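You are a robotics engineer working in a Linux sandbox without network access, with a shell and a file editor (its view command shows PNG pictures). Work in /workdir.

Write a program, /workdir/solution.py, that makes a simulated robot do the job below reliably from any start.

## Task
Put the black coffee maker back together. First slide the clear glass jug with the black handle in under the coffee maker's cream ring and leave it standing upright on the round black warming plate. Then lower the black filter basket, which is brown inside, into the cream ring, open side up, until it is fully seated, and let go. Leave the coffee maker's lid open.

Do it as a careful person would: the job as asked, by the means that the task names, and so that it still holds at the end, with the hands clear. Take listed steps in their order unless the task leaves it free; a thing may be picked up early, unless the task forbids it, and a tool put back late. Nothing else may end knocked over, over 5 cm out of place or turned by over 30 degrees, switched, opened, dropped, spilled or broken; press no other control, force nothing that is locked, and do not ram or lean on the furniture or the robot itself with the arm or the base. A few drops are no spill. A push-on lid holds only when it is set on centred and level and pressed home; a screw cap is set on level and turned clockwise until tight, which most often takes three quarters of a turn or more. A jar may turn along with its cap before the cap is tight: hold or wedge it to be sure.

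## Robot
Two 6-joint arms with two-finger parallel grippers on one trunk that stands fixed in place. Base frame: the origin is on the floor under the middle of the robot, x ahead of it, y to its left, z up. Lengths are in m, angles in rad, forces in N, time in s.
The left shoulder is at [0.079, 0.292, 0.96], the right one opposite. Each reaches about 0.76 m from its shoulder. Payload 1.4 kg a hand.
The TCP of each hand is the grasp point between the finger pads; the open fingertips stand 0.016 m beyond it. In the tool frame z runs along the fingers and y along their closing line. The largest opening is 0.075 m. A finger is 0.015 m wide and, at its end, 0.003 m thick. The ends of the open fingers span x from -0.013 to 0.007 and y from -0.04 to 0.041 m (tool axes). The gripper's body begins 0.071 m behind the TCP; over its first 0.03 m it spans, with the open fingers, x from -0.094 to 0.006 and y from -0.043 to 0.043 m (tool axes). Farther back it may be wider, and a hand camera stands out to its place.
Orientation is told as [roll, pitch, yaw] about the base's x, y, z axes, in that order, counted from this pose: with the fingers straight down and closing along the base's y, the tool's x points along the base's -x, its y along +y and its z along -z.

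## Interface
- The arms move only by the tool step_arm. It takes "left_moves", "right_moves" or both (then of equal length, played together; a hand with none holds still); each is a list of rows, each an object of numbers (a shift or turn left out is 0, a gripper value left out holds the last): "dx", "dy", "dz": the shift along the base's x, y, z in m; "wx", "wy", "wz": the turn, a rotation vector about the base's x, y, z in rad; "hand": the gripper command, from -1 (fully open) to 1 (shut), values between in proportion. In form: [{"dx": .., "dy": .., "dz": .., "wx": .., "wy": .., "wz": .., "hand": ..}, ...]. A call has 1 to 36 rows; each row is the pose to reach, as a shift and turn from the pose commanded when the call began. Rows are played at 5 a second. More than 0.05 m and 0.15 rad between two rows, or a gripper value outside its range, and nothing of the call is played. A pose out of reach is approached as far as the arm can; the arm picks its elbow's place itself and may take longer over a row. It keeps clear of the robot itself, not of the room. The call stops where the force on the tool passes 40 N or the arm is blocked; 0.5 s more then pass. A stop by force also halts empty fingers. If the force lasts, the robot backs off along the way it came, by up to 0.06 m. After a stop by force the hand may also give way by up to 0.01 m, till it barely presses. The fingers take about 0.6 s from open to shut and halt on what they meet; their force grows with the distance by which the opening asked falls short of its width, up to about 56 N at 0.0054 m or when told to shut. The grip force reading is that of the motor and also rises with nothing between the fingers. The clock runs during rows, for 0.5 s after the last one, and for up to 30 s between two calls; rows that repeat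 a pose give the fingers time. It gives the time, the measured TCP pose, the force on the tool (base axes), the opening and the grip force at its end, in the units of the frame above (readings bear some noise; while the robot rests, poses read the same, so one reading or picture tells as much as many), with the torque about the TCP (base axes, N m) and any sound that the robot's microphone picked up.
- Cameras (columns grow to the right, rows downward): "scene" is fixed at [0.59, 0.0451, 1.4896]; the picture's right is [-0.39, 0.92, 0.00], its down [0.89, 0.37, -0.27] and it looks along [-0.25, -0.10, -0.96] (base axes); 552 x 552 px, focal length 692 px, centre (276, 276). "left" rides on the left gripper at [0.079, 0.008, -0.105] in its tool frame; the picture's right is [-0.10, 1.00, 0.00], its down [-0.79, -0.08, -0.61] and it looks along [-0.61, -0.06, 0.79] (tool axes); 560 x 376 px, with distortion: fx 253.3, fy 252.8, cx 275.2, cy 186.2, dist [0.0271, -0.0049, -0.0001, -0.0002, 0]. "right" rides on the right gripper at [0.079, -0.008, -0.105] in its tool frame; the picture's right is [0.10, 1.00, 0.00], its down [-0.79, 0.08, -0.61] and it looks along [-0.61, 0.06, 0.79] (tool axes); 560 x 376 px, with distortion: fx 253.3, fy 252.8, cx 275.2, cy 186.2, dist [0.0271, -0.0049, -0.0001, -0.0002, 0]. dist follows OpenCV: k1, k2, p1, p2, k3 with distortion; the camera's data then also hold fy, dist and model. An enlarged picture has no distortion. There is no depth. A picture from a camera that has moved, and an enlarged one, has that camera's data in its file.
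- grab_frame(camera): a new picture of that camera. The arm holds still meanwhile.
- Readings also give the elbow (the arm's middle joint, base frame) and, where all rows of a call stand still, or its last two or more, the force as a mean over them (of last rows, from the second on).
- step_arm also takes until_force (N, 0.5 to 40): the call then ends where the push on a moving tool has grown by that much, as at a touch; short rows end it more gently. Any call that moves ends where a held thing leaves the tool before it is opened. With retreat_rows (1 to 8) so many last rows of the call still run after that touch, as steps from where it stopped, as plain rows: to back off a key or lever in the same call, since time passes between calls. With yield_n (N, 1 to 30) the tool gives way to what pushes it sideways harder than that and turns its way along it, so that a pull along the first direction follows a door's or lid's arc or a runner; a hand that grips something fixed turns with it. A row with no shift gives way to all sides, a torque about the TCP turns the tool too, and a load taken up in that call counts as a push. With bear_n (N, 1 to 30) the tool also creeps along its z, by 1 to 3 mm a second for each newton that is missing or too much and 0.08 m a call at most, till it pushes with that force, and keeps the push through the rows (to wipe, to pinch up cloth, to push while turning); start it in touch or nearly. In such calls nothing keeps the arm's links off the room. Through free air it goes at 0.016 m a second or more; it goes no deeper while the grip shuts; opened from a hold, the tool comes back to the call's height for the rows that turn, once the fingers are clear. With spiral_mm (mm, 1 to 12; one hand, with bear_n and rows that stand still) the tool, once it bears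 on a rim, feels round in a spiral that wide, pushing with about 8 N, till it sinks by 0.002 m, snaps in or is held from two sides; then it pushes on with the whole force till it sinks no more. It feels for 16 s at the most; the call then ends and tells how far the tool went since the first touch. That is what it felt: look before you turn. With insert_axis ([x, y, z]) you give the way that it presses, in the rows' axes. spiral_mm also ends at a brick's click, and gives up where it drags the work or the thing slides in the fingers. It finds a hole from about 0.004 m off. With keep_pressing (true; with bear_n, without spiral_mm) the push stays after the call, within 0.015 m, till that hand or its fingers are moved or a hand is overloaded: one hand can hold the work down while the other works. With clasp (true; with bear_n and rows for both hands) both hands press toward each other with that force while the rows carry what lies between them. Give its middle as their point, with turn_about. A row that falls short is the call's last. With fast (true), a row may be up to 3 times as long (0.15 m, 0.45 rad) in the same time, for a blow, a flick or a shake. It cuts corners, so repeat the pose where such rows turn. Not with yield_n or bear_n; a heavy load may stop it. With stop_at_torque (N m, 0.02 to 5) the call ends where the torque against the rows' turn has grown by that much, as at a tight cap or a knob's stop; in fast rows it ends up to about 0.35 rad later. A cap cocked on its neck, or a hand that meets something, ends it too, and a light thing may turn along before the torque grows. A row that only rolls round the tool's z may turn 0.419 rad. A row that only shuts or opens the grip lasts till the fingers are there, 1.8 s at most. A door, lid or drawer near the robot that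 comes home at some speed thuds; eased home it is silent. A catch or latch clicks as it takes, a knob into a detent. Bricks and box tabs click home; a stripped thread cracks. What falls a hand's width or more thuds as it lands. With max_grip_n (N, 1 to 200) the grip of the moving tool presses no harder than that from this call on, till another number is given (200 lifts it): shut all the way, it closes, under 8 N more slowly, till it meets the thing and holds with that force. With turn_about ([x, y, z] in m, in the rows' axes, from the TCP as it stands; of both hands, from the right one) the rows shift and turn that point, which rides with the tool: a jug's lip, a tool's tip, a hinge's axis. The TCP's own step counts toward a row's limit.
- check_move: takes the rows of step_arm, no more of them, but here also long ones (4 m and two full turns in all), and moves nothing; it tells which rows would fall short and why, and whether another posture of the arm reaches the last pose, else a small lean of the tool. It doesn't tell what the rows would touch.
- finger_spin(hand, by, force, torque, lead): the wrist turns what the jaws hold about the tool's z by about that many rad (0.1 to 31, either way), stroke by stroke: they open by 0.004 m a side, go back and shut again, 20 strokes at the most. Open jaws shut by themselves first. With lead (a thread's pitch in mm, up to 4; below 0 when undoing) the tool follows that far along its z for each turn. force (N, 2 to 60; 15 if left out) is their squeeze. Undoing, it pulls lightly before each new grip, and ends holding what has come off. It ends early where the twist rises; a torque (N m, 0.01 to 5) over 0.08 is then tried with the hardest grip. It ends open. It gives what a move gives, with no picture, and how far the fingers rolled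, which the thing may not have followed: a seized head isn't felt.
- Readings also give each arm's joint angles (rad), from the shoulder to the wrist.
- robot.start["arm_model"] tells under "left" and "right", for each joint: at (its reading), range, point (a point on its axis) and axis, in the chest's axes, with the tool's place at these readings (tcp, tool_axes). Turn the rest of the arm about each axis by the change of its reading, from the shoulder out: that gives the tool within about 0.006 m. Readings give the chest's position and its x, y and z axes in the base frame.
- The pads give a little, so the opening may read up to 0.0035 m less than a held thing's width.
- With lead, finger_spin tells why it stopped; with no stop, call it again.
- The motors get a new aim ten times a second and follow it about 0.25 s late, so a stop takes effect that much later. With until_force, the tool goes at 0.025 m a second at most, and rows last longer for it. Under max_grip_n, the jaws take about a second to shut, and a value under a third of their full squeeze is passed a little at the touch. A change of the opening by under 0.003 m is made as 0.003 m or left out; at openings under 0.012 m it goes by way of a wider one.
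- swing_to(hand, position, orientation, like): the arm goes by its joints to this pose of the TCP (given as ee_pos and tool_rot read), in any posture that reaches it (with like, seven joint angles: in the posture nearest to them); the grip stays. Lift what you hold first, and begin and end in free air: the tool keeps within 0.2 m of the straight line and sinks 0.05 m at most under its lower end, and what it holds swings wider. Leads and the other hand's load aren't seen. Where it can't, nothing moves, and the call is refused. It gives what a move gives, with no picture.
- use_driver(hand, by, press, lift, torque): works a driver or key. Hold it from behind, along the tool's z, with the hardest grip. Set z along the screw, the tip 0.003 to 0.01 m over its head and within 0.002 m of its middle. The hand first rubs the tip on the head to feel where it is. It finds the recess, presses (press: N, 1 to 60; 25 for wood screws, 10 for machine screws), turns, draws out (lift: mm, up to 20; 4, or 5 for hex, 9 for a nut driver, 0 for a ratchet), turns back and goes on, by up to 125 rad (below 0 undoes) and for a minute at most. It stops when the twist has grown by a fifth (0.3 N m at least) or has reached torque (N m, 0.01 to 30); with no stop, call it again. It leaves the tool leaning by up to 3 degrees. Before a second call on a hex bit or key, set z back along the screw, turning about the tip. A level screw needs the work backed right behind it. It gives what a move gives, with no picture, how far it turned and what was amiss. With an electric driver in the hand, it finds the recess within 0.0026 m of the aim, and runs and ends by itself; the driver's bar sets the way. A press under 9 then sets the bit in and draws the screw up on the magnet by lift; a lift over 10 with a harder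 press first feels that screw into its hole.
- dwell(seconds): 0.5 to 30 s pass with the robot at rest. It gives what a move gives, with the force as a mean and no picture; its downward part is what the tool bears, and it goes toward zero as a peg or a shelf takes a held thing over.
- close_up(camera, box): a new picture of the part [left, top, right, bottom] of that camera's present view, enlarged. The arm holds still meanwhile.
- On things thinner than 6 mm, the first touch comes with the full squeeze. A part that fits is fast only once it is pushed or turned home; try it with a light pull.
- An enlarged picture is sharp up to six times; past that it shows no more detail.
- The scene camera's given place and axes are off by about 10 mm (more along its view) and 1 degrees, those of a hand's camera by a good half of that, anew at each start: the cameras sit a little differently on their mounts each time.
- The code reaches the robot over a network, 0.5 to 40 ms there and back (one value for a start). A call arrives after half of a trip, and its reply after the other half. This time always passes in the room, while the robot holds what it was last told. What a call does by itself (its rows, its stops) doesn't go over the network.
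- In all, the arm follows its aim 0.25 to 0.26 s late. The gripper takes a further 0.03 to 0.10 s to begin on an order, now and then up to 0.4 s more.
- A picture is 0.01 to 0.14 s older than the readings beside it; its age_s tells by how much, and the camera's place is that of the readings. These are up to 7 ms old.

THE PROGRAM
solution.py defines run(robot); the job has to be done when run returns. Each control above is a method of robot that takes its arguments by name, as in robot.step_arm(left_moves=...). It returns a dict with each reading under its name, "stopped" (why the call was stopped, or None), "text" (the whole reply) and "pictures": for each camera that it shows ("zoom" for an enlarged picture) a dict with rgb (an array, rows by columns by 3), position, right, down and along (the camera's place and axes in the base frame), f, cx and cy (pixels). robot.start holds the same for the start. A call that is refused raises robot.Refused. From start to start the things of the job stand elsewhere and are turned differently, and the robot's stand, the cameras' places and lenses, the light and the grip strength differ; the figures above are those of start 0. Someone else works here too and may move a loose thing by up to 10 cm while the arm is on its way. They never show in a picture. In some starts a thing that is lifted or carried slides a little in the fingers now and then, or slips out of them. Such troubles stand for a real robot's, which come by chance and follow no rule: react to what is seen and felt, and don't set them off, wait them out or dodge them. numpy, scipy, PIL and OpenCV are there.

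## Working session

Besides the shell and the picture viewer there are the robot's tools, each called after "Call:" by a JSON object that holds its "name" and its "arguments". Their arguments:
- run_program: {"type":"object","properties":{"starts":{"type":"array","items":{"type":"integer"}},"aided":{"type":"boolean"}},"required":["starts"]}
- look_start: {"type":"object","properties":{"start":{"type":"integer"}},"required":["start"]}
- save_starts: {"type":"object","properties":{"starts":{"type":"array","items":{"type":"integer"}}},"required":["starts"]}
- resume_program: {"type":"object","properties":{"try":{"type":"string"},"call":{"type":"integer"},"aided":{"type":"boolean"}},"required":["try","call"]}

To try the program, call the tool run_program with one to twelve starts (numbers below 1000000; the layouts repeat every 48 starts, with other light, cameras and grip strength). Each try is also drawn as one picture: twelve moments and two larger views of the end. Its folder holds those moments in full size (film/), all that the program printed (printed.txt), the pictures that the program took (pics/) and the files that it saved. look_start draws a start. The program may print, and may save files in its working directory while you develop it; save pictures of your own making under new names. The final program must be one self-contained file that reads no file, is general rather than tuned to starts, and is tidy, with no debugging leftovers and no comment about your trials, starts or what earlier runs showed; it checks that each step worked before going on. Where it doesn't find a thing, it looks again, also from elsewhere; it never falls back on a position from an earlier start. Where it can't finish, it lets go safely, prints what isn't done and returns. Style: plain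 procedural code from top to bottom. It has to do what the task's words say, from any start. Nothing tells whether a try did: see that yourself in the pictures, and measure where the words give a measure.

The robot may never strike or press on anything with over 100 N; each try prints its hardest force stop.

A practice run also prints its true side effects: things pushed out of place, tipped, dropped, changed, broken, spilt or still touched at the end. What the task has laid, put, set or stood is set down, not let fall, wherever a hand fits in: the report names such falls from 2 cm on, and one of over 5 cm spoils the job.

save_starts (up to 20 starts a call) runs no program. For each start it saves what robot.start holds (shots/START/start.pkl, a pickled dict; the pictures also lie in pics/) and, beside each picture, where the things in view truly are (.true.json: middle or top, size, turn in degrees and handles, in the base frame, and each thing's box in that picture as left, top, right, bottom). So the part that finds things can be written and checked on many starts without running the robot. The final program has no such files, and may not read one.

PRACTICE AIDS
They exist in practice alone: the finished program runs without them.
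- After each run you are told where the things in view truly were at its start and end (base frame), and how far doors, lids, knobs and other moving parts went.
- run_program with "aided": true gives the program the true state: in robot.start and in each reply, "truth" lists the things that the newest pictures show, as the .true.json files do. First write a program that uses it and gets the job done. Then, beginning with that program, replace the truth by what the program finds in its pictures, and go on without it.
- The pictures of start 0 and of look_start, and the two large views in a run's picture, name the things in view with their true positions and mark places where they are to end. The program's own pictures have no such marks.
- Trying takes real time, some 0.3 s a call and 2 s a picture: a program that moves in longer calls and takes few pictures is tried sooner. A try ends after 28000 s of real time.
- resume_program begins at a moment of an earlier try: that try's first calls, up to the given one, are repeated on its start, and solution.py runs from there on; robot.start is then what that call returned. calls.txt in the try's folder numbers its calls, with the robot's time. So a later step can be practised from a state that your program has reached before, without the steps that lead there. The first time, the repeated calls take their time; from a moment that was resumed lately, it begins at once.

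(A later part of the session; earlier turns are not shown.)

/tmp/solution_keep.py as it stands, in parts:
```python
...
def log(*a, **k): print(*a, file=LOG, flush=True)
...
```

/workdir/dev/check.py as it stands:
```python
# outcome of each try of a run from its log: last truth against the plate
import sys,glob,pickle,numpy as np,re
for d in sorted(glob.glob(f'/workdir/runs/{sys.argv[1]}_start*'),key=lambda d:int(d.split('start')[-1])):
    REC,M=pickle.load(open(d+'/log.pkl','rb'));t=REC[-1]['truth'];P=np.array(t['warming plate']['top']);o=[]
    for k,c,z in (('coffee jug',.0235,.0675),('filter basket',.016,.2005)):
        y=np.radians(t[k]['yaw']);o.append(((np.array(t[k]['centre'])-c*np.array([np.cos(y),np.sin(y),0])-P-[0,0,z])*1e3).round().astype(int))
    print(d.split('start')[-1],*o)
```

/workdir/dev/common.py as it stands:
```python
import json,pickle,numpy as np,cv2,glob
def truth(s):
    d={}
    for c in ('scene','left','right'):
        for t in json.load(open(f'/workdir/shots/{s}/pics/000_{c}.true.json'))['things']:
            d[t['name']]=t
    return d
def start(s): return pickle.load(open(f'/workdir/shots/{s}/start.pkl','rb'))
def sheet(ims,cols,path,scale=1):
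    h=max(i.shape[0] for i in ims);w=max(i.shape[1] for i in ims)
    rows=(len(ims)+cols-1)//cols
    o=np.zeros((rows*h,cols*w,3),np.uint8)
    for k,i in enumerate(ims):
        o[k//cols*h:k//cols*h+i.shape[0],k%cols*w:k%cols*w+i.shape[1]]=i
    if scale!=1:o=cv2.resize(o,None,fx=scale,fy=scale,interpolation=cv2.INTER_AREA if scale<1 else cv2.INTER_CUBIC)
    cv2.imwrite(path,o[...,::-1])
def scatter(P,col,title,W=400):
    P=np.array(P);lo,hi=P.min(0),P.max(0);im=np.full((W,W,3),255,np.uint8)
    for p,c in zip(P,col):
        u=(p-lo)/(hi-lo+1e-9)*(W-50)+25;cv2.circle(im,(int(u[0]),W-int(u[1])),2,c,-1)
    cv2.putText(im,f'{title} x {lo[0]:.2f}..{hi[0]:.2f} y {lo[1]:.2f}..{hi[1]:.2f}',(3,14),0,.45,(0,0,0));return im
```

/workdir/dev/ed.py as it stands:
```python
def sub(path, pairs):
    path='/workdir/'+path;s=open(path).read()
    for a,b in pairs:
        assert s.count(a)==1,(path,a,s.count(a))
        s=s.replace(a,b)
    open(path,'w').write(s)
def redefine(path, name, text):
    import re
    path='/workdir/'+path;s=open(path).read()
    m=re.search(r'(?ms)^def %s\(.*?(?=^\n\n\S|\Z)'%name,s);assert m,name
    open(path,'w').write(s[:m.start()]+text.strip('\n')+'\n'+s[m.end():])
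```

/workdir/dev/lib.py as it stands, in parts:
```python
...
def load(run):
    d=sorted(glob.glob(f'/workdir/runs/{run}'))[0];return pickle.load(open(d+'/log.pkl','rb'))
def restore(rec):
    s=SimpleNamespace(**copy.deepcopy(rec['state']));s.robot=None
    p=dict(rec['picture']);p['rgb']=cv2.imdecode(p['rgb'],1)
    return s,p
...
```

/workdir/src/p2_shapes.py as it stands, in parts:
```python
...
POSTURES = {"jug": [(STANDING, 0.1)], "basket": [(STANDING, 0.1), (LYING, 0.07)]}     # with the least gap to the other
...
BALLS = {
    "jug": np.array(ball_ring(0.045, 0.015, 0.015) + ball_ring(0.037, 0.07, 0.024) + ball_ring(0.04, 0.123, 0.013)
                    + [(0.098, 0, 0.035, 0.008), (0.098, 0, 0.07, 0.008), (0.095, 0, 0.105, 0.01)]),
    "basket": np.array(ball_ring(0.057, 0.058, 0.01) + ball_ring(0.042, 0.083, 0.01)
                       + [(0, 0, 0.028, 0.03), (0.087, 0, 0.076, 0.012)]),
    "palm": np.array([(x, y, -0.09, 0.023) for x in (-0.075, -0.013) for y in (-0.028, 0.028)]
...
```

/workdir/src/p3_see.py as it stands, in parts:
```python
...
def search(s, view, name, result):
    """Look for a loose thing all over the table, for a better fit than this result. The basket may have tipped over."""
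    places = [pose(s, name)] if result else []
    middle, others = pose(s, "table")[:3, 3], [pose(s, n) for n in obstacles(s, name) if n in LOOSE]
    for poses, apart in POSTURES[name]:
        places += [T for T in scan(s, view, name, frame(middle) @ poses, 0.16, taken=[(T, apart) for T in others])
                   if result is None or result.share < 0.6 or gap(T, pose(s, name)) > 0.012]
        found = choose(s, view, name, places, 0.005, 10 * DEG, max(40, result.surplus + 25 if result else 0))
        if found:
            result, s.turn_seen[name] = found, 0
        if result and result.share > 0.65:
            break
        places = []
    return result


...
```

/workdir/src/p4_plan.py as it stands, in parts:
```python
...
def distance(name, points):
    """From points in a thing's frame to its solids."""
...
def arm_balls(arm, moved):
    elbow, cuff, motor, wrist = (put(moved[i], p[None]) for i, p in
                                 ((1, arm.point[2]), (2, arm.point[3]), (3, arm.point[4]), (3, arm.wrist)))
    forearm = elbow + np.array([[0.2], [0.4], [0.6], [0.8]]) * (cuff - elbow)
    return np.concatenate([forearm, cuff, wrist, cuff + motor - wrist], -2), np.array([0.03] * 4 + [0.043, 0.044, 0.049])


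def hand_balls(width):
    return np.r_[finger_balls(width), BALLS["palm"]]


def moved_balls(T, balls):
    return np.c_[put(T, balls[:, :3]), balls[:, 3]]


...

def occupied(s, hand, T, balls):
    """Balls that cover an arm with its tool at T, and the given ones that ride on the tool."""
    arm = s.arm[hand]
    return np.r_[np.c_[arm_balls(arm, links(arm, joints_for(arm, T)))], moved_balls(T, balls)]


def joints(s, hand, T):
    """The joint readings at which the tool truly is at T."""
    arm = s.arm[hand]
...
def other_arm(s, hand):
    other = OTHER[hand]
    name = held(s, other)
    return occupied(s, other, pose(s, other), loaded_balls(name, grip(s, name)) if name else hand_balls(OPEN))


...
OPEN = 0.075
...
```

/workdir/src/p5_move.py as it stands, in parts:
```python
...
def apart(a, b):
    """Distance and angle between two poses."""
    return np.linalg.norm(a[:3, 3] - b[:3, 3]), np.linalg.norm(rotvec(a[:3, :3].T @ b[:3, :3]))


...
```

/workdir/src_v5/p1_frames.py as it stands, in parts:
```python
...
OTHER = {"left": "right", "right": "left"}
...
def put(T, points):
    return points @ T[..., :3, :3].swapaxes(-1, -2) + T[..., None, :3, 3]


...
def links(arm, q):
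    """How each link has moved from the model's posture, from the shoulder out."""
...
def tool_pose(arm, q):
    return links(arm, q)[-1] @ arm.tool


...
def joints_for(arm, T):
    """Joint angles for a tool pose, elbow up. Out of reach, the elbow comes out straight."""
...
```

```bash
cd /workdir && cat dev/lib.py | head -40; python - <<'E'
import pickle,numpy as np
np.set_printoptions(precision=3,suppress=True,linewidth=150)
REC,M=pickle.load(open('runs/026_start22/log.pkl','rb'))
for i,(h,q,r,n,hl) in enumerate(M):
    if abs(q-r).max()>0.06: 
        print(i,h,q,r,n)
        for j in range(i-3,i): print('   ',M[j][0],M[j][2])
E
sed -n '276,286p' runs/026_start22/calls.txt | cut -c1-300
```

```text
import sys,glob,time
sys.path.insert(0,'/workdir/dev')
from common import *
for f in sorted(glob.glob('/workdir/src/p[0-9]_*.py')): exec(compile(open(f).read(),f,'exec'))
def world(t):
    P=np.array(t['warming plate']['top']);W=dict(machine=upright(P,155*DEG),table=upright(P+[-.1037,-.2666,.031],0.),stand=upright(P+[.038,.002,-.029],0.))
    for n,k,o in (('jug','coffee jug',.0235),('basket','filter basket',.016)):
        y=t[k]['yaw']*DEG;W[n]=upright(np.r_[t[k]['centre'][:2],.48]-o*heading(np.array(y)),y)
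    return W
def overlay(s,view,scale=1,names=None):
    im=(255*(np.clip(np.exp(view.level)-60,0,255)/255.)**.7).astype(np.uint8);im=cv2.resize(im,None,fx=scale,fy=scale,interpolation=cv2.INTER_CUBIC)
    pts,n,sg=expected_edges(s,view,names or things(s)+[view.hand])
    uv=np.concatenate([project(view,put(from_camera(s,view,k),p)) for k,p in pts])
    for (x,y),g in zip((uv+.5)*scale-.5,sg): cv2.circle(im,(int(x*16),int(y*16)),10,(255,0,0) if g else (0,80,255),-1,cv2.LINE_AA,4)
    return im
def fake(n): return new_state(SimpleNamespace(start=start(n)))
def err(s,W,n):
    T=pose(s,n);return np.r_[(T[:3,3]-W[n][:3,3])*1e3,wrap(yaw_of(T)-yaw_of(W[n]))/DEG].round(0).astype(int)

DEBUG=0
def show(r): return '-' if r is None else f'{r.share:.2f}/{r.surplus:.0f}/{r.turn:.0f}'
import copy
def load(run):
    d=sorted(glob.glob(f'/workdir/runs/{run}'))[0];return pickle.load(open(d+'/log.pkl','rb'))
def restore(rec):
    s=SimpleNamespace(**copy.deepcopy(rec['state']));s.robot=None
    p=dict(rec['picture']);p['rgb']=cv2.imdecode(p['rgb'],1)
    return s,p
def record(*a): pass
def report(s,view,fixed): print(view.hand,'F',show(fixed),'b',show(s.shown['basket']),'j',show(s.shown['jug']))
def replay(run,idx,cols=3,out='/workdir/view/o.png',scale=1,after=True):
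    REC,M=load(run);ims=[]
    for i in idx:
        s,p=restore(REC[i]);h=REC[i]['hand']
        if after: digest(s,h,p)
        im=overlay(s,prepare(h,p),scale);cv2.putText(im,f'L{i}',(5,20),0,.7,(255,255,0),2);ims.append(im)
    sheet(ims,cols,out)
155 left [1.444 1.006 0.6   1.461 2.074 1.427] [1.379 0.635 1.292 1.147 1.995 1.271] 24
    left [-0.166  1.55   1.635 -0.476  0.586 -1.019]
    right [ 0.365  0.881  1.676  0.532  1.501 -0.148]
    left [ 0.304  0.703  2.009  0.108  1.484 -0.197]
158 left [1.441 1.001 0.612 1.455 2.071 1.429] [1.379 0.653 1.271 1.143 1.997 1.285] 24
    left [1.379 0.635 1.292 1.147 1.995 1.271]
    right [ 0.337  0.888  1.655  0.576  1.457 -0.429]
    left [ 0.311  0.714  1.988  0.127  1.487 -0.176]
276 473.2 s step_arm
277 473.2 s grab_frame
278 478.0 s step_arm
279 478.0 s grab_frame
280 484.6 s step_arm
281 486.8 s step_arm
282 486.8 s grab_frame
283 493.0 s step_arm
284 493.0 s grab_frame
285 499.3 s step_arm
286 502.3 s step_arm
```

```bash
cd /workdir && python - <<'E'
exec(open('dev/lib.py').read())
np.set_printoptions(precision=3,suppress=True,linewidth=150)
REC,M=load('026_start22')
s,p=restore(REC[104])
h,q,r,n,_=M[155]
arm=s.arm['left']
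print('wanted',tool_pose(arm,q)[:3,3],tool_pose(arm,q)[:3,2],'got',tool_pose(arm,r)[:3,3])
print('left balls wanted',np.c_[arm_balls(arm,links(arm,q))])
print('left balls got',np.c_[arm_balls(arm,links(arm,r))])
print(moved_balls(tool_pose(arm,r),BALLS['palm']))
ra=s.arm['right'];rq=M[153][2];mv=links(ra,rq)
print('right shoulder',put(mv[0],ra.point[1][None]),'elbow',put(mv[1],ra.point[2][None]));print(other_arm(s,'left')[:8])
print(arm.point,arm.range)
E
grep -n "fell\|short" runs/02[0-6]_*/log.txt | head -20
```

```text
wanted [ 0.165 -0.192  0.912] [ 0.486 -0.004 -0.874] got [ 0.172 -0.117  0.9  ]
left balls wanted [[ 0.097  0.01   1.112  0.03 ]
 [ 0.103 -0.039  1.122  0.03 ]
 [ 0.11  -0.088  1.132  0.03 ]
 [ 0.116 -0.137  1.142  0.03 ]
 [ 0.122 -0.186  1.153  0.043]
 [ 0.123 -0.191  1.079  0.044]
 [ 0.127 -0.225  1.156  0.049]]
left balls got [[ 0.103  0.078  1.167  0.03 ]
 [ 0.113  0.028  1.161  0.03 ]
 [ 0.122 -0.021  1.155  0.03 ]
 [ 0.132 -0.07   1.149  0.03 ]
 [ 0.141 -0.119  1.143  0.043]
 [ 0.142 -0.124  1.07   0.044]
 [ 0.149 -0.158  1.146  0.049]]
[[ 0.2   -0.154  1.011  0.023]
 [ 0.205 -0.098  1.015  0.023]
 [ 0.144 -0.148  0.986  0.023]
 [ 0.148 -0.092  0.989  0.023]
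 [ 0.16  -0.123  1.032  0.035]
 [ 0.045 -0.11   0.969  0.022]
 [ 0.09  -0.115  0.984  0.015]]
right shoulder [[ 0.079 -0.293  0.96 ]] elbow [[ 0.269 -0.22   1.128]]
[[ 0.286 -0.204  1.107  0.03 ]
 [ 0.318 -0.19   1.071  0.03 ]
 [ 0.351 -0.177  1.035  0.03 ]
 [ 0.384 -0.163  0.999  0.03 ]
 [ 0.416 -0.149  0.963  0.043]
 [ 0.428 -0.144  0.89   0.044]
 [ 0.452 -0.134  0.97   0.049]
 [ 0.396 -0.113  0.707  0.005]]
[[0.06  0.3   0.919]
 [0.079 0.295 0.96 ]
 [0.217 0.256 1.182]
 [0.429 0.195 1.06 ]
 [0.467 0.185 0.986]
 [0.43  0.196 0.951]] [[-2.583  3.019]
 [-1.536  2.059]
 [ 0.035  3.054]
 [-1.536  1.536]
 [ 0.035  3.107]
 [-2.059  2.059]]
runs/021_start22/log.txt:71:Setback: the left arm fell 0.043 m short
runs/022_start24/log.txt:131:Setback the left arm fell 0.058 m short
runs/025_start50/log.txt:43:Setback: the right arm fell 0.043 m short
runs/026_start22/log.txt:278:Setback: the left arm fell 0.077 m short
runs/026_start22/log.txt:285:Setback: the left arm fell 0.070 m short
```

```bash
cd /workdir && python - <<'E'
exec(open('dev/lib.py').read())
np.set_printoptions(precision=3,suppress=True,linewidth=150)
for run in ('021_start22','025_start50','026_start22'):
    REC,M=load(run);s,p=restore(REC[3]);last={}
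    for i,(h,q,r,n,hl) in enumerate(M):
        a,b=tool_pose(s.arm[h],q),tool_pose(s.arm[h],r)
        if apart(a,b)[0]>.02:
            o=OTHER[h];ra=s.arm[o];rq=last.get(o,ra.at);mv=links(ra,rq)
            sh,el=put(mv[0],ra.point[1][None]),put(mv[1],ra.point[2][None])
            up=sh+np.linspace(0,1,6)[:,None]*(el-sh)
            res=[]
            for qq in (q,r):
                B=np.r_[np.c_[arm_balls(s.arm[h],links(s.arm[h],qq))],moved_balls(tool_pose(s.arm[h],qq),hand_balls(OPEN))]
                O=np.r_[np.c_[arm_balls(ra,mv)],moved_balls(tool_pose(ra,rq),hand_balls(OPEN))]
                res+=[(cdist(B[:,:3],up)-B[:,3:]).min(),(cdist(B[:,:3],O[:,:3])-B[:,3:]-O[:,3]).min(),(distance('body',B[:,:3])-B[:,3]).min()]
            print(run,i,h,hl,a[:3,3],b[:3,3],'wanted/got upper,other,body',np.array(res))
        last[h]=r
E
cat dev/ed.py; cat dev/fk.sh
```

```text
021_start22 30 left jug [ 0.374 -0.175  0.596] [ 0.384 -0.199  0.631] wanted/got upper,other,body [0.359 0.175 0.088 0.347 0.146 0.09 ]
021_start22 33 left jug [ 0.395 -0.231  0.657] [ 0.391 -0.215  0.633] wanted/got upper,other,body [0.307 0.114 0.105 0.312 0.132 0.103]
021_start22 34 left jug [ 0.38 -0.18  0.6 ] [ 0.388 -0.2    0.63 ] wanted/got upper,other,body [0.357 0.172 0.091 0.35  0.148 0.091]
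021_start22 35 left jug [ 0.35  -0.107  0.569] [ 0.349 -0.101  0.547] wanted/got upper,other,body [0.386 0.233 0.083 0.389 0.25  0.084]
021_start22 36 left jug [ 0.339 -0.113  0.566] [ 0.333 -0.094  0.548] wanted/got upper,other,body [0.37  0.227 0.065 0.375 0.248 0.065]
021_start22 37 left jug [ 0.338 -0.113  0.566] [ 0.327 -0.098  0.55 ] wanted/got upper,other,body [0.37  0.227 0.065 0.37  0.244 0.062]
021_start22 38 left jug [ 0.338 -0.113  0.566] [ 0.33  -0.103  0.551] wanted/got upper,other,body [0.37  0.227 0.065 0.37  0.241 0.063]
025_start50 19 right jug [ 0.44  -0.142  0.582] [ 0.458 -0.134  0.599] wanted/got upper,other,body [0.391 0.16  0.157 0.388 0.151 0.164]
025_start50 20 right jug [ 0.44  -0.142  0.582] [ 0.461 -0.132  0.598] wanted/got upper,other,body [0.392 0.16  0.157 0.39  0.155 0.162]
025_start50 21 right jug [ 0.44  -0.142  0.582] [ 0.466 -0.13   0.597] wanted/got upper,other,body [0.392 0.16  0.157 0.39  0.153 0.165]
025_start50 22 right jug [ 0.44  -0.142  0.576] [ 0.476 -0.126  0.594] wanted/got upper,other,body [0.393 0.162 0.158 0.392 0.152 0.169]
025_start50 26 right jug [ 0.449 -0.142  0.614] [ 0.43  -0.149  0.594] wanted/got upper,other,body [0.492 0.374 0.142 0.494 0.378 0.136]
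026_start22 155 left None [ 0.165 -0.192  0.912] [ 0.172 -0.117  0.9  ] wanted/got upper,other,body [0.022 0.082 0.064 0.075 0.09  0.055]
026_start22 158 left None [ 0.166 -0.191  0.912] [ 0.173 -0.123  0.898] wanted/got upper,other,body [0.025 0.084 0.063 0.076 0.093 0.056]
026_start22 184 right None [0.491 0.141 0.719] [0.482 0.133 0.699] wanted/got upper,other,body [0.39  0.085 0.194 0.39  0.087 0.191]
def sub(path, pairs):
    path='/workdir/'+path;s=open(path).read()
    for a,b in pairs:
        assert s.count(a)==1,(path,a,s.count(a))
        s=s.replace(a,b)
    open(path,'w').write(s)
def redefine(path, name, text):
    import re
    path='/workdir/'+path;s=open(path).read()
    m=re.search(r'(?ms)^def %s\(.*?(?=^\n\n\S|\Z)'%name,s);assert m,name
    open(path,'w').write(s[:m.start()]+text.strip('\n')+'\n'+s[m.end():])
export OMP_NUM_THREADS=1; (python /workdir/dev/fakerun.py "range($1,$2,2)" > /tmp/a.txt 2>&1 & python /workdir/dev/fakerun.py "range($1+1,$2,2)" > /tmp/b.txt 2>&1; wait); cat /tmp/a.txt /tmp/b.txt | tr '\n' ' ' | sed -E 's/rows [0-9]+ /\n/g' | sed 's/Setback: //g' | sort -n > /tmp/c.txt; grep -cE "Done" /tmp/c.txt; grep -E "NOROUTE|Not|no |Error" /tmp/c.txt | tr -s ' '| cut -c1-${3:-420}
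```

```bash
cd /workdir && cp -r src src_v6 && python - <<'E'
exec(open('dev/ed.py').read())
redefine('src/p4_plan.py','occupied','''
def occupied(s, hand, T, balls):
    """Balls that cover an arm with its tool at T, and the given ones that ride on the tool."""
    arm = s.arm[hand]
    moved = links(arm, joints_for(arm, T))
    upper_arm = put(moved[1], np.linspace(arm.point[1], arm.point[2], 4))
    return np.r_[np.c_[upper_arm, np.full(4, 0.045)], np.c_[arm_balls(arm, moved)], moved_balls(T, balls)]
''')
sub('src/p3_see.py',[("for poses, apart in POSTURES[name]:","for poses, least in POSTURES[name]:"),("taken=[(T, apart) for T in others])","taken=[(T, least) for T in others])")])
E
python dev/build.py; time bash dev/fk.sh 0 72
```

```text
1570 lines
Still running in the background as job /tmp/bash_jobs.1000/7a6cf6cb0180 (pid 8885).
```

```bash
cat /tmp/bash_jobs.1000/7a6cf6cb0180/stdout /tmp/bash_jobs.1000/7a6cf6cb0180/stderr | cut -c1-400
```

```text
1570 lines
72
16 [b 4.6 r az-90 p62 -> [-10 -7] 150] [j 4.9 r az60 p60 -> [ 8 -5] 120] [j 0.8 l az0 p25 ] NOROUTE left load True from [ 0.48 -0.13 0.59] [52 41 20 34 99] to [0.35 0.17 0.55] [38 28 22 99 86] min [33 12 0 31 86] [24 20 20 6 28] [b 0.8 l az-90 p48 ] Done. 29s calls 74 
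35 [b 4.8 r az-90 p62 -> [-11 -4] 180] [j 4.8 r az150 p60 -> [4 0] 135] [j 0.9 l az0 p25 ] NOROUTE left load True from [ 0.43 -0.1 0.58] [68 41 19 26 99] to [0.35 0.17 0.55] [38 29 22 99 86] min [36 15 6 26 86] [23 22 23 0 28] [b 0.5 l az-120 p62 ] Done. 28s calls 74 
52 [b 5.0 r az-90 p62 -> [-12 0] 120] [j 4.9 r az120 p60 -> [4 0] 120] [j 0.9 l az0 p25 ] NOROUTE left load True from [ 0.45 -0.09 0.59] [76 41 20 27 99] to [0.35 0.17 0.55] [38 28 22 99 86] min [38 20 5 27 86] [28 22 23 0 28] [b 0.4 l az60 p62 ] Done. 32s calls 73 
71 [b 4.9 r az-60 p62 -> [-11 -4] 120] [j 4.7 r az150 p60 -> [4 0] 135] [j 0.9 l az0 p25 ] NOROUTE left load True from [ 0.43 -0.1 0.58] [68 41 19 26 99] to [0.35 0.17 0.55] [38 29 22 99 86] min [36 15 6 26 86] [23 22 23 0 28] [b 0.5 l az-60 p62 ] Done. 28s calls 74 

real	13m47.139s
user	26m44.818s
sys	0m15.699s
```

Call:
{"name": "run_program", "arguments": {"starts": [52,28,61,62,63,64,65,66,67,69], "aided": true}}

```text
start 52: the program ran to its end; ended at 558 s after 305 calls; force stops 0; side effects: none; picture: runs/027_start52/film.png
truly, at the start (base frame, m): coffee jug middle [0.54, -0.155, 0.547], turned 41.0 degrees; warming plate top [0.556, 0.168, 0.449], turned -115.0 degrees; filter basket middle [0.421, -0.046, 0.526], turned 47.0 degrees; basket holder top [0.556, 0.168, 0.603], turned -115.0 degrees; coffee maker switch middle [0.478, 0.204, 0.639], turned to 0.0 degrees (shut 0.0, open 50.0); coffee maker lid middle [0.713, 0.094, 0.819], turned to 100.0 degrees (shut 0.0, open 100.0); radiator valve middle [0.584, -0.357, 0.668], turned to 0.0 degrees (shut 0.0, open 250.0); coffee maker middle [0.592, 0.151, 0.561], turned -115.0 degrees
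truly, at the end (base frame, m): coffee jug middle [0.543, 0.185, 0.517], turned 125.0 degrees; filter basket middle [0.541, 0.17, 0.65], turned 167.0 degrees; coffee maker switch middle [0.478, 0.204, 0.639], turned to 0.0 degrees (shut 0.0, open 50.0); radiator valve middle [0.584, -0.357, 0.668], turned to 0.0 degrees (shut 0.0, open 250.0); high side table middle [0.453, -0.099, 0.239], turned -135.0 degrees; coffee maker middle [0.592, 0.151, 0.561], turned -115.0 degrees; coffee maker lid middle [0.713, 0.094, 0.819], turned to 100.0 degrees (shut 0.0, open 100.0); low side table middle [0.594, 0.17, 0.209], turned -135.0 degrees
truly, parts that move: coffee maker switch turns from 0 (shut) to 50 (open) degrees: 0 at the start, 0 to 0 on the way, 0 at the end; coffee maker lid turns from 0 (shut) to 100 (open) degrees: 100 at the start, 100 to 100 on the way, 100 at the end; radiator valve turns from 0 (shut) to 250 (open) degrees: 0 at the start, 0 to 0 on the way, 0 at the end
Setback: the basket is not where it was
Setback: the jug cannot be set down as it is held now
Setback: stopped in row 9 (left hand): the held thing left the tool; the commanded pose is now the measured one
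Setback: no clear way for the jug
Setback: stopped in row 5 (left hand): the held thing left the tool; the commanded pose is now the measured one
Setback: no clear way for the jug
Setback: the jug has slid in the fingers
Done.
real 1607 cpu 155

start 28: the program ran to its end; ended at 339 s after 191 calls; force stops 0; side effects: none; picture: runs/027_start28/film.png
truly, at the start (base frame, m): coffee jug middle [0.485, -0.212, 0.547], turned 55.0 degrees; warming plate top [0.556, 0.168, 0.449], turned -115.0 degrees; filter basket middle [0.455, -0.025, 0.526], turned -135.0 degrees; basket holder top [0.556, 0.168, 0.603], turned -115.0 degrees; coffee maker switch middle [0.478, 0.204, 0.639], turned to 0.0 degrees (shut 0.0, open 50.0); coffee maker lid middle [0.713, 0.094, 0.819], turned to 100.0 degrees (shut 0.0, open 100.0); radiator valve middle [0.584, -0.357, 0.668], turned to 0.0 degrees (shut 0.0, open 250.0); coffee maker middle [0.592, 0.151, 0.561], turned -115.0 degrees
truly, at the end (base frame, m): coffee jug middle [0.542, 0.15, 0.517], turned -135.0 degrees; filter basket middle [0.548, 0.175, 0.65], turned 148.0 degrees; basket holder top [0.556, 0.168, 0.603], turned -115.0 degrees; coffee maker switch middle [0.478, 0.204, 0.639], turned to 0.0 degrees (shut 0.0, open 50.0); radiator valve middle [0.584, -0.357, 0.668], turned to 0.0 degrees (shut 0.0, open 250.0); high side table middle [0.453, -0.099, 0.239], turned -135.0 degrees; coffee maker lid middle [0.713, 0.094, 0.819], turned to 100.0 degrees (shut 0.0, open 100.0); coffee maker middle [0.592, 0.151, 0.561], turned -115.0 degrees; low side table middle [0.594, 0.17, 0.209], turned -135.0 degrees
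truly, parts that move: coffee maker switch turns from 0 (shut) to 50 (open) degrees: 0 at the start, 0 to 0 on the way, 0 at the end; coffee maker lid turns from 0 (shut) to 100 (open) degrees: 100 at the start, 100 to 100 on the way, 100 at the end; radiator valve turns from 0 (shut) to 250 (open) degrees: 0 at the start, 0 to 0 on the way, 0 at the end
Setback: the basket is not seen where it was
Setback: stopped in row 10 (left hand): the held thing left the tool; the commanded pose is now the measured one
Done.
real 922 cpu 88

start 61: the program ran to its end; ended at 302 s after 177 calls; force stops 0; side effects: none; picture: runs/027_start61/film.png
truly, at the start (base frame, m): coffee jug middle [0.414, -0.215, 0.547], turned 138.0 degrees; warming plate top [0.556, 0.168, 0.449], turned -115.0 degrees; filter basket middle [0.455, -0.025, 0.526], turned -135.0 degrees; basket holder top [0.556, 0.168, 0.603], turned -115.0 degrees; coffee maker switch middle [0.478, 0.204, 0.639], turned to 0.0 degrees (shut 0.0, open 50.0); coffee maker lid middle [0.713, 0.094, 0.819], turned to 100.0 degrees (shut 0.0, open 100.0); radiator valve middle [0.584, -0.357, 0.668], turned to 0.0 degrees (shut 0.0, open 250.0); high side table middle [0.453, -0.099, 0.239], turned -135.0 degrees
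truly, at the end (base frame, m): coffee jug middle [0.536, 0.155, 0.517], turned -156.0 degrees; filter basket middle [0.546, 0.172, 0.65], turned 153.0 degrees; coffee maker switch middle [0.478, 0.204, 0.639], turned to 0.0 degrees (shut 0.0, open 50.0); radiator valve middle [0.584, -0.357, 0.668], turned to 0.0 degrees (shut 0.0, open 250.0); high side table middle [0.453, -0.099, 0.239], turned -135.0 degrees; coffee maker lid middle [0.713, 0.094, 0.819], turned to 100.0 degrees (shut 0.0, open 100.0); coffee maker middle [0.592, 0.151, 0.561], turned -115.0 degrees; low side table middle [0.594, 0.17, 0.209], turned -135.0 degrees
truly, parts that move: coffee maker switch turns from 0 (shut) to 50 (open) degrees: 0 at the start, 0 to 0 on the way, 0 at the end; coffee maker lid turns from 0 (shut) to 100 (open) degrees: 100 at the start, 100 to 100 on the way, 100 at the end; radiator valve turns from 0 (shut) to 250 (open) degrees: 0 at the start, 0 to 0 on the way, 0 at the end
Setback: the basket is not seen where it was
Done.
real 806 cpu 78

start 62: the program ran to its end; ended at 260 s after 160 calls; force stops 0; side effects: none; picture: runs/027_start62/film.png
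truly, at the start (base frame, m): coffee jug middle [0.549, -0.219, 0.547], turned -142.0 degrees; warming plate top [0.627, 0.168, 0.449], turned -115.0 degrees; filter basket middle [0.526, -0.025, 0.526], turned -135.0 degrees; basket holder top [0.627, 0.168, 0.603], turned -115.0 degrees; coffee maker switch middle [0.549, 0.204, 0.639], turned to 0.0 degrees (shut 0.0, open 50.0); radiator valve middle [0.654, -0.357, 0.668], turned to 0.0 degrees (shut 0.0, open 250.0)
truly, at the end (base frame, m): coffee jug middle [0.608, 0.158, 0.517], turned -161.0 degrees; filter basket middle [0.614, 0.175, 0.65], turned 148.0 degrees; basket holder top [0.627, 0.168, 0.603], turned -115.0 degrees; coffee maker switch middle [0.549, 0.204, 0.639], turned to 0.0 degrees (shut 0.0, open 50.0); radiator valve middle [0.654, -0.357, 0.668], turned to 0.0 degrees (shut 0.0, open 250.0); high side table middle [0.523, -0.099, 0.239], turned -135.0 degrees; coffee maker middle [0.663, 0.151, 0.561], turned -115.0 degrees; coffee maker lid middle [0.784, 0.094, 0.819], turned to 100.0 degrees (shut 0.0, open 100.0); low side table middle [0.665, 0.17, 0.209], turned -135.0 degrees
truly, parts that move: coffee maker switch turns from 0 (shut) to 50 (open) degrees: 0 at the start, 0 to 0 on the way, 0 at the end; radiator valve turns from 0 (shut) to 250 (open) degrees: 0 at the start, 0 to 0 on the way, 0 at the end; coffee maker lid turns from 0 (shut) to 100 (open) degrees: 100 at the start, 100 to 100 on the way, 100 at the end
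Done.
real 700 cpu 58

start 63: the program ran to its end; ended at 193 s after 127 calls; force stops 0; side effects: none; picture: runs/027_start63/film.png
truly, at the start (base frame, m): coffee jug middle [0.486, -0.215, 0.547], turned -122.0 degrees; warming plate top [0.556, 0.168, 0.449], turned -115.0 degrees; filter basket middle [0.455, -0.025, 0.526], turned -135.0 degrees; basket holder top [0.556, 0.168, 0.603], turned -115.0 degrees; coffee maker switch middle [0.478, 0.204, 0.639], turned to 0.0 degrees (shut 0.0, open 50.0); coffee maker lid middle [0.713, 0.094, 0.819], turned to 100.0 degrees (shut 0.0, open 100.0); radiator valve middle [0.584, -0.357, 0.668], turned to 0.0 degrees (shut 0.0, open 250.0); coffee maker middle [0.592, 0.151, 0.561], turned -115.0 degrees
truly, at the end (base frame, m): coffee jug middle [0.54, 0.15, 0.517], turned -134.0 degrees; filter basket middle [0.545, 0.174, 0.65], turned 155.0 degrees; coffee maker switch middle [0.478, 0.204, 0.639], turned to 0.0 degrees (shut 0.0, open 50.0); radiator valve middle [0.584, -0.357, 0.668], turned to 0.0 degrees (shut 0.0, open 250.0); high side table middle [0.453, -0.099, 0.239], turned -135.0 degrees; coffee maker lid middle [0.713, 0.094, 0.819], turned to 100.0 degrees (shut 0.0, open 100.0); coffee maker middle [0.592, 0.151, 0.561], turned -115.0 degrees; low side table middle [0.594, 0.17, 0.209], turned -135.0 degrees
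truly, parts that move: coffee maker switch turns from 0 (shut) to 50 (open) degrees: 0 at the start, 0 to 0 on the way, 0 at the end; coffee maker lid turns from 0 (shut) to 100 (open) degrees: 100 at the start, 100 to 100 on the way, 100 at the end; radiator valve turns from 0 (shut) to 250 (open) degrees: 0 at the start, 0 to 0 on the way, 0 at the end
Done.
real 514 cpu 48

start 64: the program ran to its end; ended at 386 s after 230 calls; force stops 0; side effects: none; picture: runs/027_start64/film.png
truly, at the start (base frame, m): coffee jug middle [0.524, -0.249, 0.547], turned 51.0 degrees; warming plate top [0.556, 0.097, 0.449], turned -115.0 degrees; filter basket middle [0.442, -0.091, 0.526], turned -142.0 degrees; basket holder top [0.556, 0.097, 0.603], turned -115.0 degrees; coffee maker switch middle [0.478, 0.133, 0.639], turned to 0.0 degrees (shut 0.0, open 50.0); coffee maker lid middle [0.713, 0.024, 0.819], turned to 100.0 degrees (shut 0.0, open 100.0); radiator valve middle [0.584, -0.428, 0.668], turned to 0.0 degrees (shut 0.0, open 250.0); coffee maker middle [0.592, 0.08, 0.561], turned -115.0 degrees
truly, at the end (base frame, m): coffee jug middle [0.536, 0.081, 0.517], turned -145.0 degrees; filter basket middle [0.542, 0.102, 0.65], turned 162.0 degrees; coffee maker switch middle [0.478, 0.133, 0.639], turned to 0.0 degrees (shut 0.0, open 50.0); high side table middle [0.453, -0.17, 0.239], turned -135.0 degrees; radiator valve middle [0.584, -0.428, 0.668], turned to 0.0 degrees (shut 0.0, open 250.0); coffee maker lid middle [0.713, 0.024, 0.819], turned to 100.0 degrees (shut 0.0, open 100.0); coffee maker middle [0.592, 0.08, 0.561], turned -115.0 degrees; low side table middle [0.594, 0.099, 0.209], turned -135.0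 degrees
truly, parts that move: coffee maker switch turns from 0 (shut) to 50 (open) degrees: 0 at the start, 0 to 0 on the way, 0 at the end; coffee maker lid turns from 0 (shut) to 100 (open) degrees: 100 at the start, 100 to 100 on the way, 100 at the end; radiator valve turns from 0 (shut) to 250 (open) degrees: 0 at the start, 0 to 0 on the way, 0 at the end
Setback: the jug has slid in the fingers
Setback: the jug cannot be set down as it is held now
Done.
real 1122 cpu 95

start 65: the program ran to its end; ended at 268 s after 165 calls; force stops 0; side effects: none; picture: runs/027_start65/film.png
truly, at the start (base frame, m): coffee jug middle [0.469, -0.2, 0.547], turned -49.0 degrees; warming plate top [0.627, 0.168, 0.449], turned -115.0 degrees; filter basket middle [0.526, -0.025, 0.526], turned -135.0 degrees; basket holder top [0.627, 0.168, 0.603], turned -115.0 degrees; coffee maker switch middle [0.549, 0.204, 0.639], turned to 0.0 degrees (shut 0.0, open 50.0); radiator valve middle [0.654, -0.357, 0.668], turned to 0.0 degrees (shut 0.0, open 250.0); coffee maker lid middle [0.784, 0.094, 0.819], turned to 100.0 degrees (shut 0.0, open 100.0)
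truly, at the end (base frame, m): coffee jug middle [0.606, 0.16, 0.517], turned -161.0 degrees; filter basket middle [0.616, 0.174, 0.65], turned 155.0 degrees; basket holder top [0.627, 0.168, 0.603], turned -115.0 degrees; coffee maker switch middle [0.549, 0.204, 0.639], turned to 0.0 degrees (shut 0.0, open 50.0); high side table middle [0.523, -0.099, 0.239], turned -135.0 degrees; radiator valve middle [0.654, -0.357, 0.668], turned to 0.0 degrees (shut 0.0, open 250.0); coffee maker middle [0.663, 0.151, 0.561], turned -115.0 degrees; coffee maker lid middle [0.784, 0.094, 0.819], turned to 100.0 degrees (shut 0.0, open 100.0); low side table middle [0.665, 0.17, 0.209], turned -135.0 degrees
truly, parts that move: coffee maker switch turns from 0 (shut) to 50 (open) degrees: 0 at the start, 0 to 0 on the way, 0 at the end; radiator valve turns from 0 (shut) to 250 (open) degrees: 0 at the start, 0 to 0 on the way, 0 at the end; coffee maker lid turns from 0 (shut) to 100 (open) degrees: 100 at the start, 100 to 100 on the way, 100 at the end
Done.
real 717 cpu 60

start 66: the program ran to its end; ended at 275 s after 164 calls; force stops 0; side effects: none; picture: runs/027_start66/film.png
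truly, at the start (base frame, m): coffee jug middle [0.457, -0.236, 0.547], turned -135.0 degrees; warming plate top [0.591, 0.132, 0.449], turned -115.0 degrees; filter basket middle [0.512, -0.059, 0.526], turned 134.0 degrees; basket holder top [0.591, 0.132, 0.603], turned -115.0 degrees; coffee maker switch middle [0.514, 0.168, 0.639], turned to 0.0 degrees (shut 0.0, open 50.0); coffee maker lid middle [0.748, 0.059, 0.819], turned to 100.0 degrees (shut 0.0, open 100.0); radiator valve middle [0.619, -0.393, 0.668], turned to 0.0 degrees (shut 0.0, open 250.0); coffee maker middle [0.628, 0.115, 0.561], turned -115.0 degrees; high side table middle [0.488, -0.134, 0.239], turned -135.0 degrees
truly, at the end (base frame, m): coffee jug middle [0.574, 0.117, 0.517], turned -146.0 degrees; filter basket middle [0.578, 0.134, 0.65], turned 175.0 degrees; basket holder top [0.591, 0.132, 0.603], turned -115.0 degrees; coffee maker switch middle [0.514, 0.168, 0.639], turned to 0.0 degrees (shut 0.0, open 50.0); high side table middle [0.488, -0.134, 0.239], turned -135.0 degrees; radiator valve middle [0.619, -0.393, 0.668], turned to 0.0 degrees (shut 0.0, open 250.0); coffee maker middle [0.628, 0.115, 0.561], turned -115.0 degrees; coffee maker lid middle [0.748, 0.059, 0.819], turned to 100.0 degrees (shut 0.0, open 100.0); low side table middle [0.629, 0.134, 0.209], turned -135.0 degrees
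truly, parts that move: coffee maker switch turns from 0 (shut) to 50 (open) degrees: 0 at the start, 0 to 0 on the way, 0 at the end; coffee maker lid turns from 0 (shut) to 100 (open) degrees: 100 at the start, 100 to 100 on the way, 100 at the end; radiator valve turns from 0 (shut) to 250 (open) degrees: 0 at the start, 0 to 0 on the way, 0 at the end
Setback: the basket is not where it was
Done.
real 760 cpu 72

start 67: the program ran to its end; ended at 289 s after 172 calls; force stops 0; side effects: none; picture: runs/027_start67/film.png
truly, at the start (base frame, m): coffee jug middle [0.539, -0.164, 0.547], turned -126.0 degrees; warming plate top [0.591, 0.203, 0.449], turned -115.0 degrees; filter basket middle [0.491, 0.01, 0.526], turned -135.0 degrees; basket holder top [0.591, 0.203, 0.603], turned -115.0 degrees; coffee maker switch middle [0.514, 0.239, 0.639], turned to 0.0 degrees (shut 0.0, open 50.0); coffee maker lid middle [0.748, 0.13, 0.819], turned to 100.0 degrees (shut 0.0, open 100.0); radiator valve middle [0.619, -0.322, 0.668], turned to 0.0 degrees (shut 0.0, open 250.0); coffee maker middle [0.628, 0.186, 0.561], turned -115.0 degrees
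truly, at the end (base frame, m): coffee jug middle [0.569, 0.193, 0.517], turned -161.0 degrees; filter basket middle [0.58, 0.196, 0.65], turned -154.0 degrees; coffee maker switch middle [0.514, 0.239, 0.639], turned to 0.0 degrees (shut 0.0, open 50.0); radiator valve middle [0.619, -0.322, 0.668], turned to 0.0 degrees (shut 0.0, open 250.0); high side table middle [0.488, -0.064, 0.239], turned -135.0 degrees; coffee maker middle [0.628, 0.186, 0.561], turned -115.0 degrees; coffee maker lid middle [0.748, 0.13, 0.819], turned to 100.0 degrees (shut 0.0, open 100.0); low side table middle [0.629, 0.205, 0.209], turned -135.0 degrees
truly, parts that move: coffee maker switch turns from 0 (shut) to 50 (open) degrees: 0 at the start, 0 to 0 on the way, 0 at the end; coffee maker lid turns from 0 (shut) to 100 (open) degrees: 100 at the start, 100 to 100 on the way, 100 at the end; radiator valve turns from 0 (shut) to 250 (open) degrees: 0 at the start, 0 to 0 on the way, 0 at the end
Setback: the basket is not where it was
Done.
real 800 cpu 78

start 69: the program ran to its end; ended at 199 s after 131 calls; force stops 0; side effects: none; picture: runs/027_start69/film.png
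truly, at the start (base frame, m): coffee jug middle [0.507, -0.188, 0.547], turned -134.0 degrees; warming plate top [0.556, 0.168, 0.449], turned -115.0 degrees; filter basket middle [0.443, -0.021, 0.526], turned 136.0 degrees; basket holder top [0.556, 0.168, 0.603], turned -115.0 degrees; coffee maker switch middle [0.478, 0.204, 0.639], turned to 0.0 degrees (shut 0.0, open 50.0); radiator valve middle [0.584, -0.357, 0.668], turned to 0.0 degrees (shut 0.0, open 250.0); coffee maker lid middle [0.713, 0.094, 0.819], turned to 100.0 degrees (shut 0.0, open 100.0); high side table middle [0.453, -0.099, 0.239], turned -135.0 degrees
truly, at the end (base frame, m): coffee jug middle [0.544, 0.15, 0.517], turned -130.0 degrees; filter basket middle [0.545, 0.175, 0.65], turned 149.0 degrees; coffee maker switch middle [0.478, 0.204, 0.639], turned to 0.0 degrees (shut 0.0, open 50.0); radiator valve middle [0.584, -0.357, 0.668], turned to 0.0 degrees (shut 0.0, open 250.0); high side table middle [0.453, -0.099, 0.239], turned -135.0 degrees; coffee maker lid middle [0.713, 0.094, 0.819], turned to 100.0 degrees (shut 0.0, open 100.0); coffee maker middle [0.592, 0.151, 0.561], turned -115.0 degrees; low side table middle [0.594, 0.17, 0.209], turned -135.0 degrees
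truly, parts that move: coffee maker switch turns from 0 (shut) to 50 (open) degrees: 0 at the start, 0 to 0 on the way, 0 at the end; radiator valve turns from 0 (shut) to 250 (open) degrees: 0 at the start, 0 to 0 on the way, 0 at the end; coffee maker lid turns from 0 (shut) to 100 (open) degrees: 100 at the start, 100 to 100 on the way, 100 at the end
Done.
real 507 cpu 50
```

```bash
cd /workdir && python dev/check.py 027; cat dev/sum.py; python dev/sum.py 027 | cut -c1-200 | head -120
```

```text
28 [ 3 -1  1] [ 6 -1  1]
52 [ 0 -2  1] [ 1 -2  1]
61 [ 1 -3  1] [ 4 -3  1]
62 [ 3 -2  1] [ 1 -1  1]
63 [ 0 -1  1] [ 4 -1  1]
64 [-1 -3  1] [1 0 1]
65 [1 0 1] [ 4 -1  1]
66 [ 2 -2  1] [3 1 1]
67 [ 0 -2  1] [3 0 1]
69 [3 0 1] [ 3 -1  1]
import sys,glob,re
for d in sorted(glob.glob(f'/workdir/runs/{sys.argv[1]}_start*'),key=lambda d:int(d.split('start')[1])):
    L=open(d+'/log.txt').read().split('\n');o=[]
    for l in L:
        if l.startswith('PLAN'): w=l.split();o.append(f"{w[1][0]}{w[3][0]}{w[4]}{'H' if 'home' in l else ''}")
        elif l.startswith('Setback'): o.append('!'+l[9:].replace('the ','')[:34])
        elif 'NOROUTE' in l: o.append('nr')
        elif 'SOUND' in l: o.append('SND')
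    print(d.split('start')[1],' '.join(o))
28 bl#43 !basket is not seen where it was bl#37 jr#26 jl#4H !stopped in row 10 (left hand): hel jr#4H bl#4H
52 bl#10 !basket is not where it was jr#16 jl#4H !jug cannot be set down as it is he jl#0H jl#5H !stopped in row 9 (left hand): held jl#2H !no clear way for jug jl#0H !stopped in row 5 (left hand): he
61 bl#43 !basket is not seen where it was bl#19 jr#8 jl#2H bl#4H
62 br#49 jr#3 jl#2H bl#4H
63 br#49 jr#5H bl#43H
64 br#4 jr#10 jl#2H !jug has slid in fingers jl#2H !jug cannot be set down as it is he jl#0H jl#4H bl#42H
65 br#43 jr#13 jl#4H bl#4H
66 br#2 jr#6 jr#5H bl#4H !basket is not where it was bl#37H
67 bl#43 !basket is not where it was bl#37 jr#8 jl#2H bl#31H
69 bl#4 jr#4H bl#10H
```

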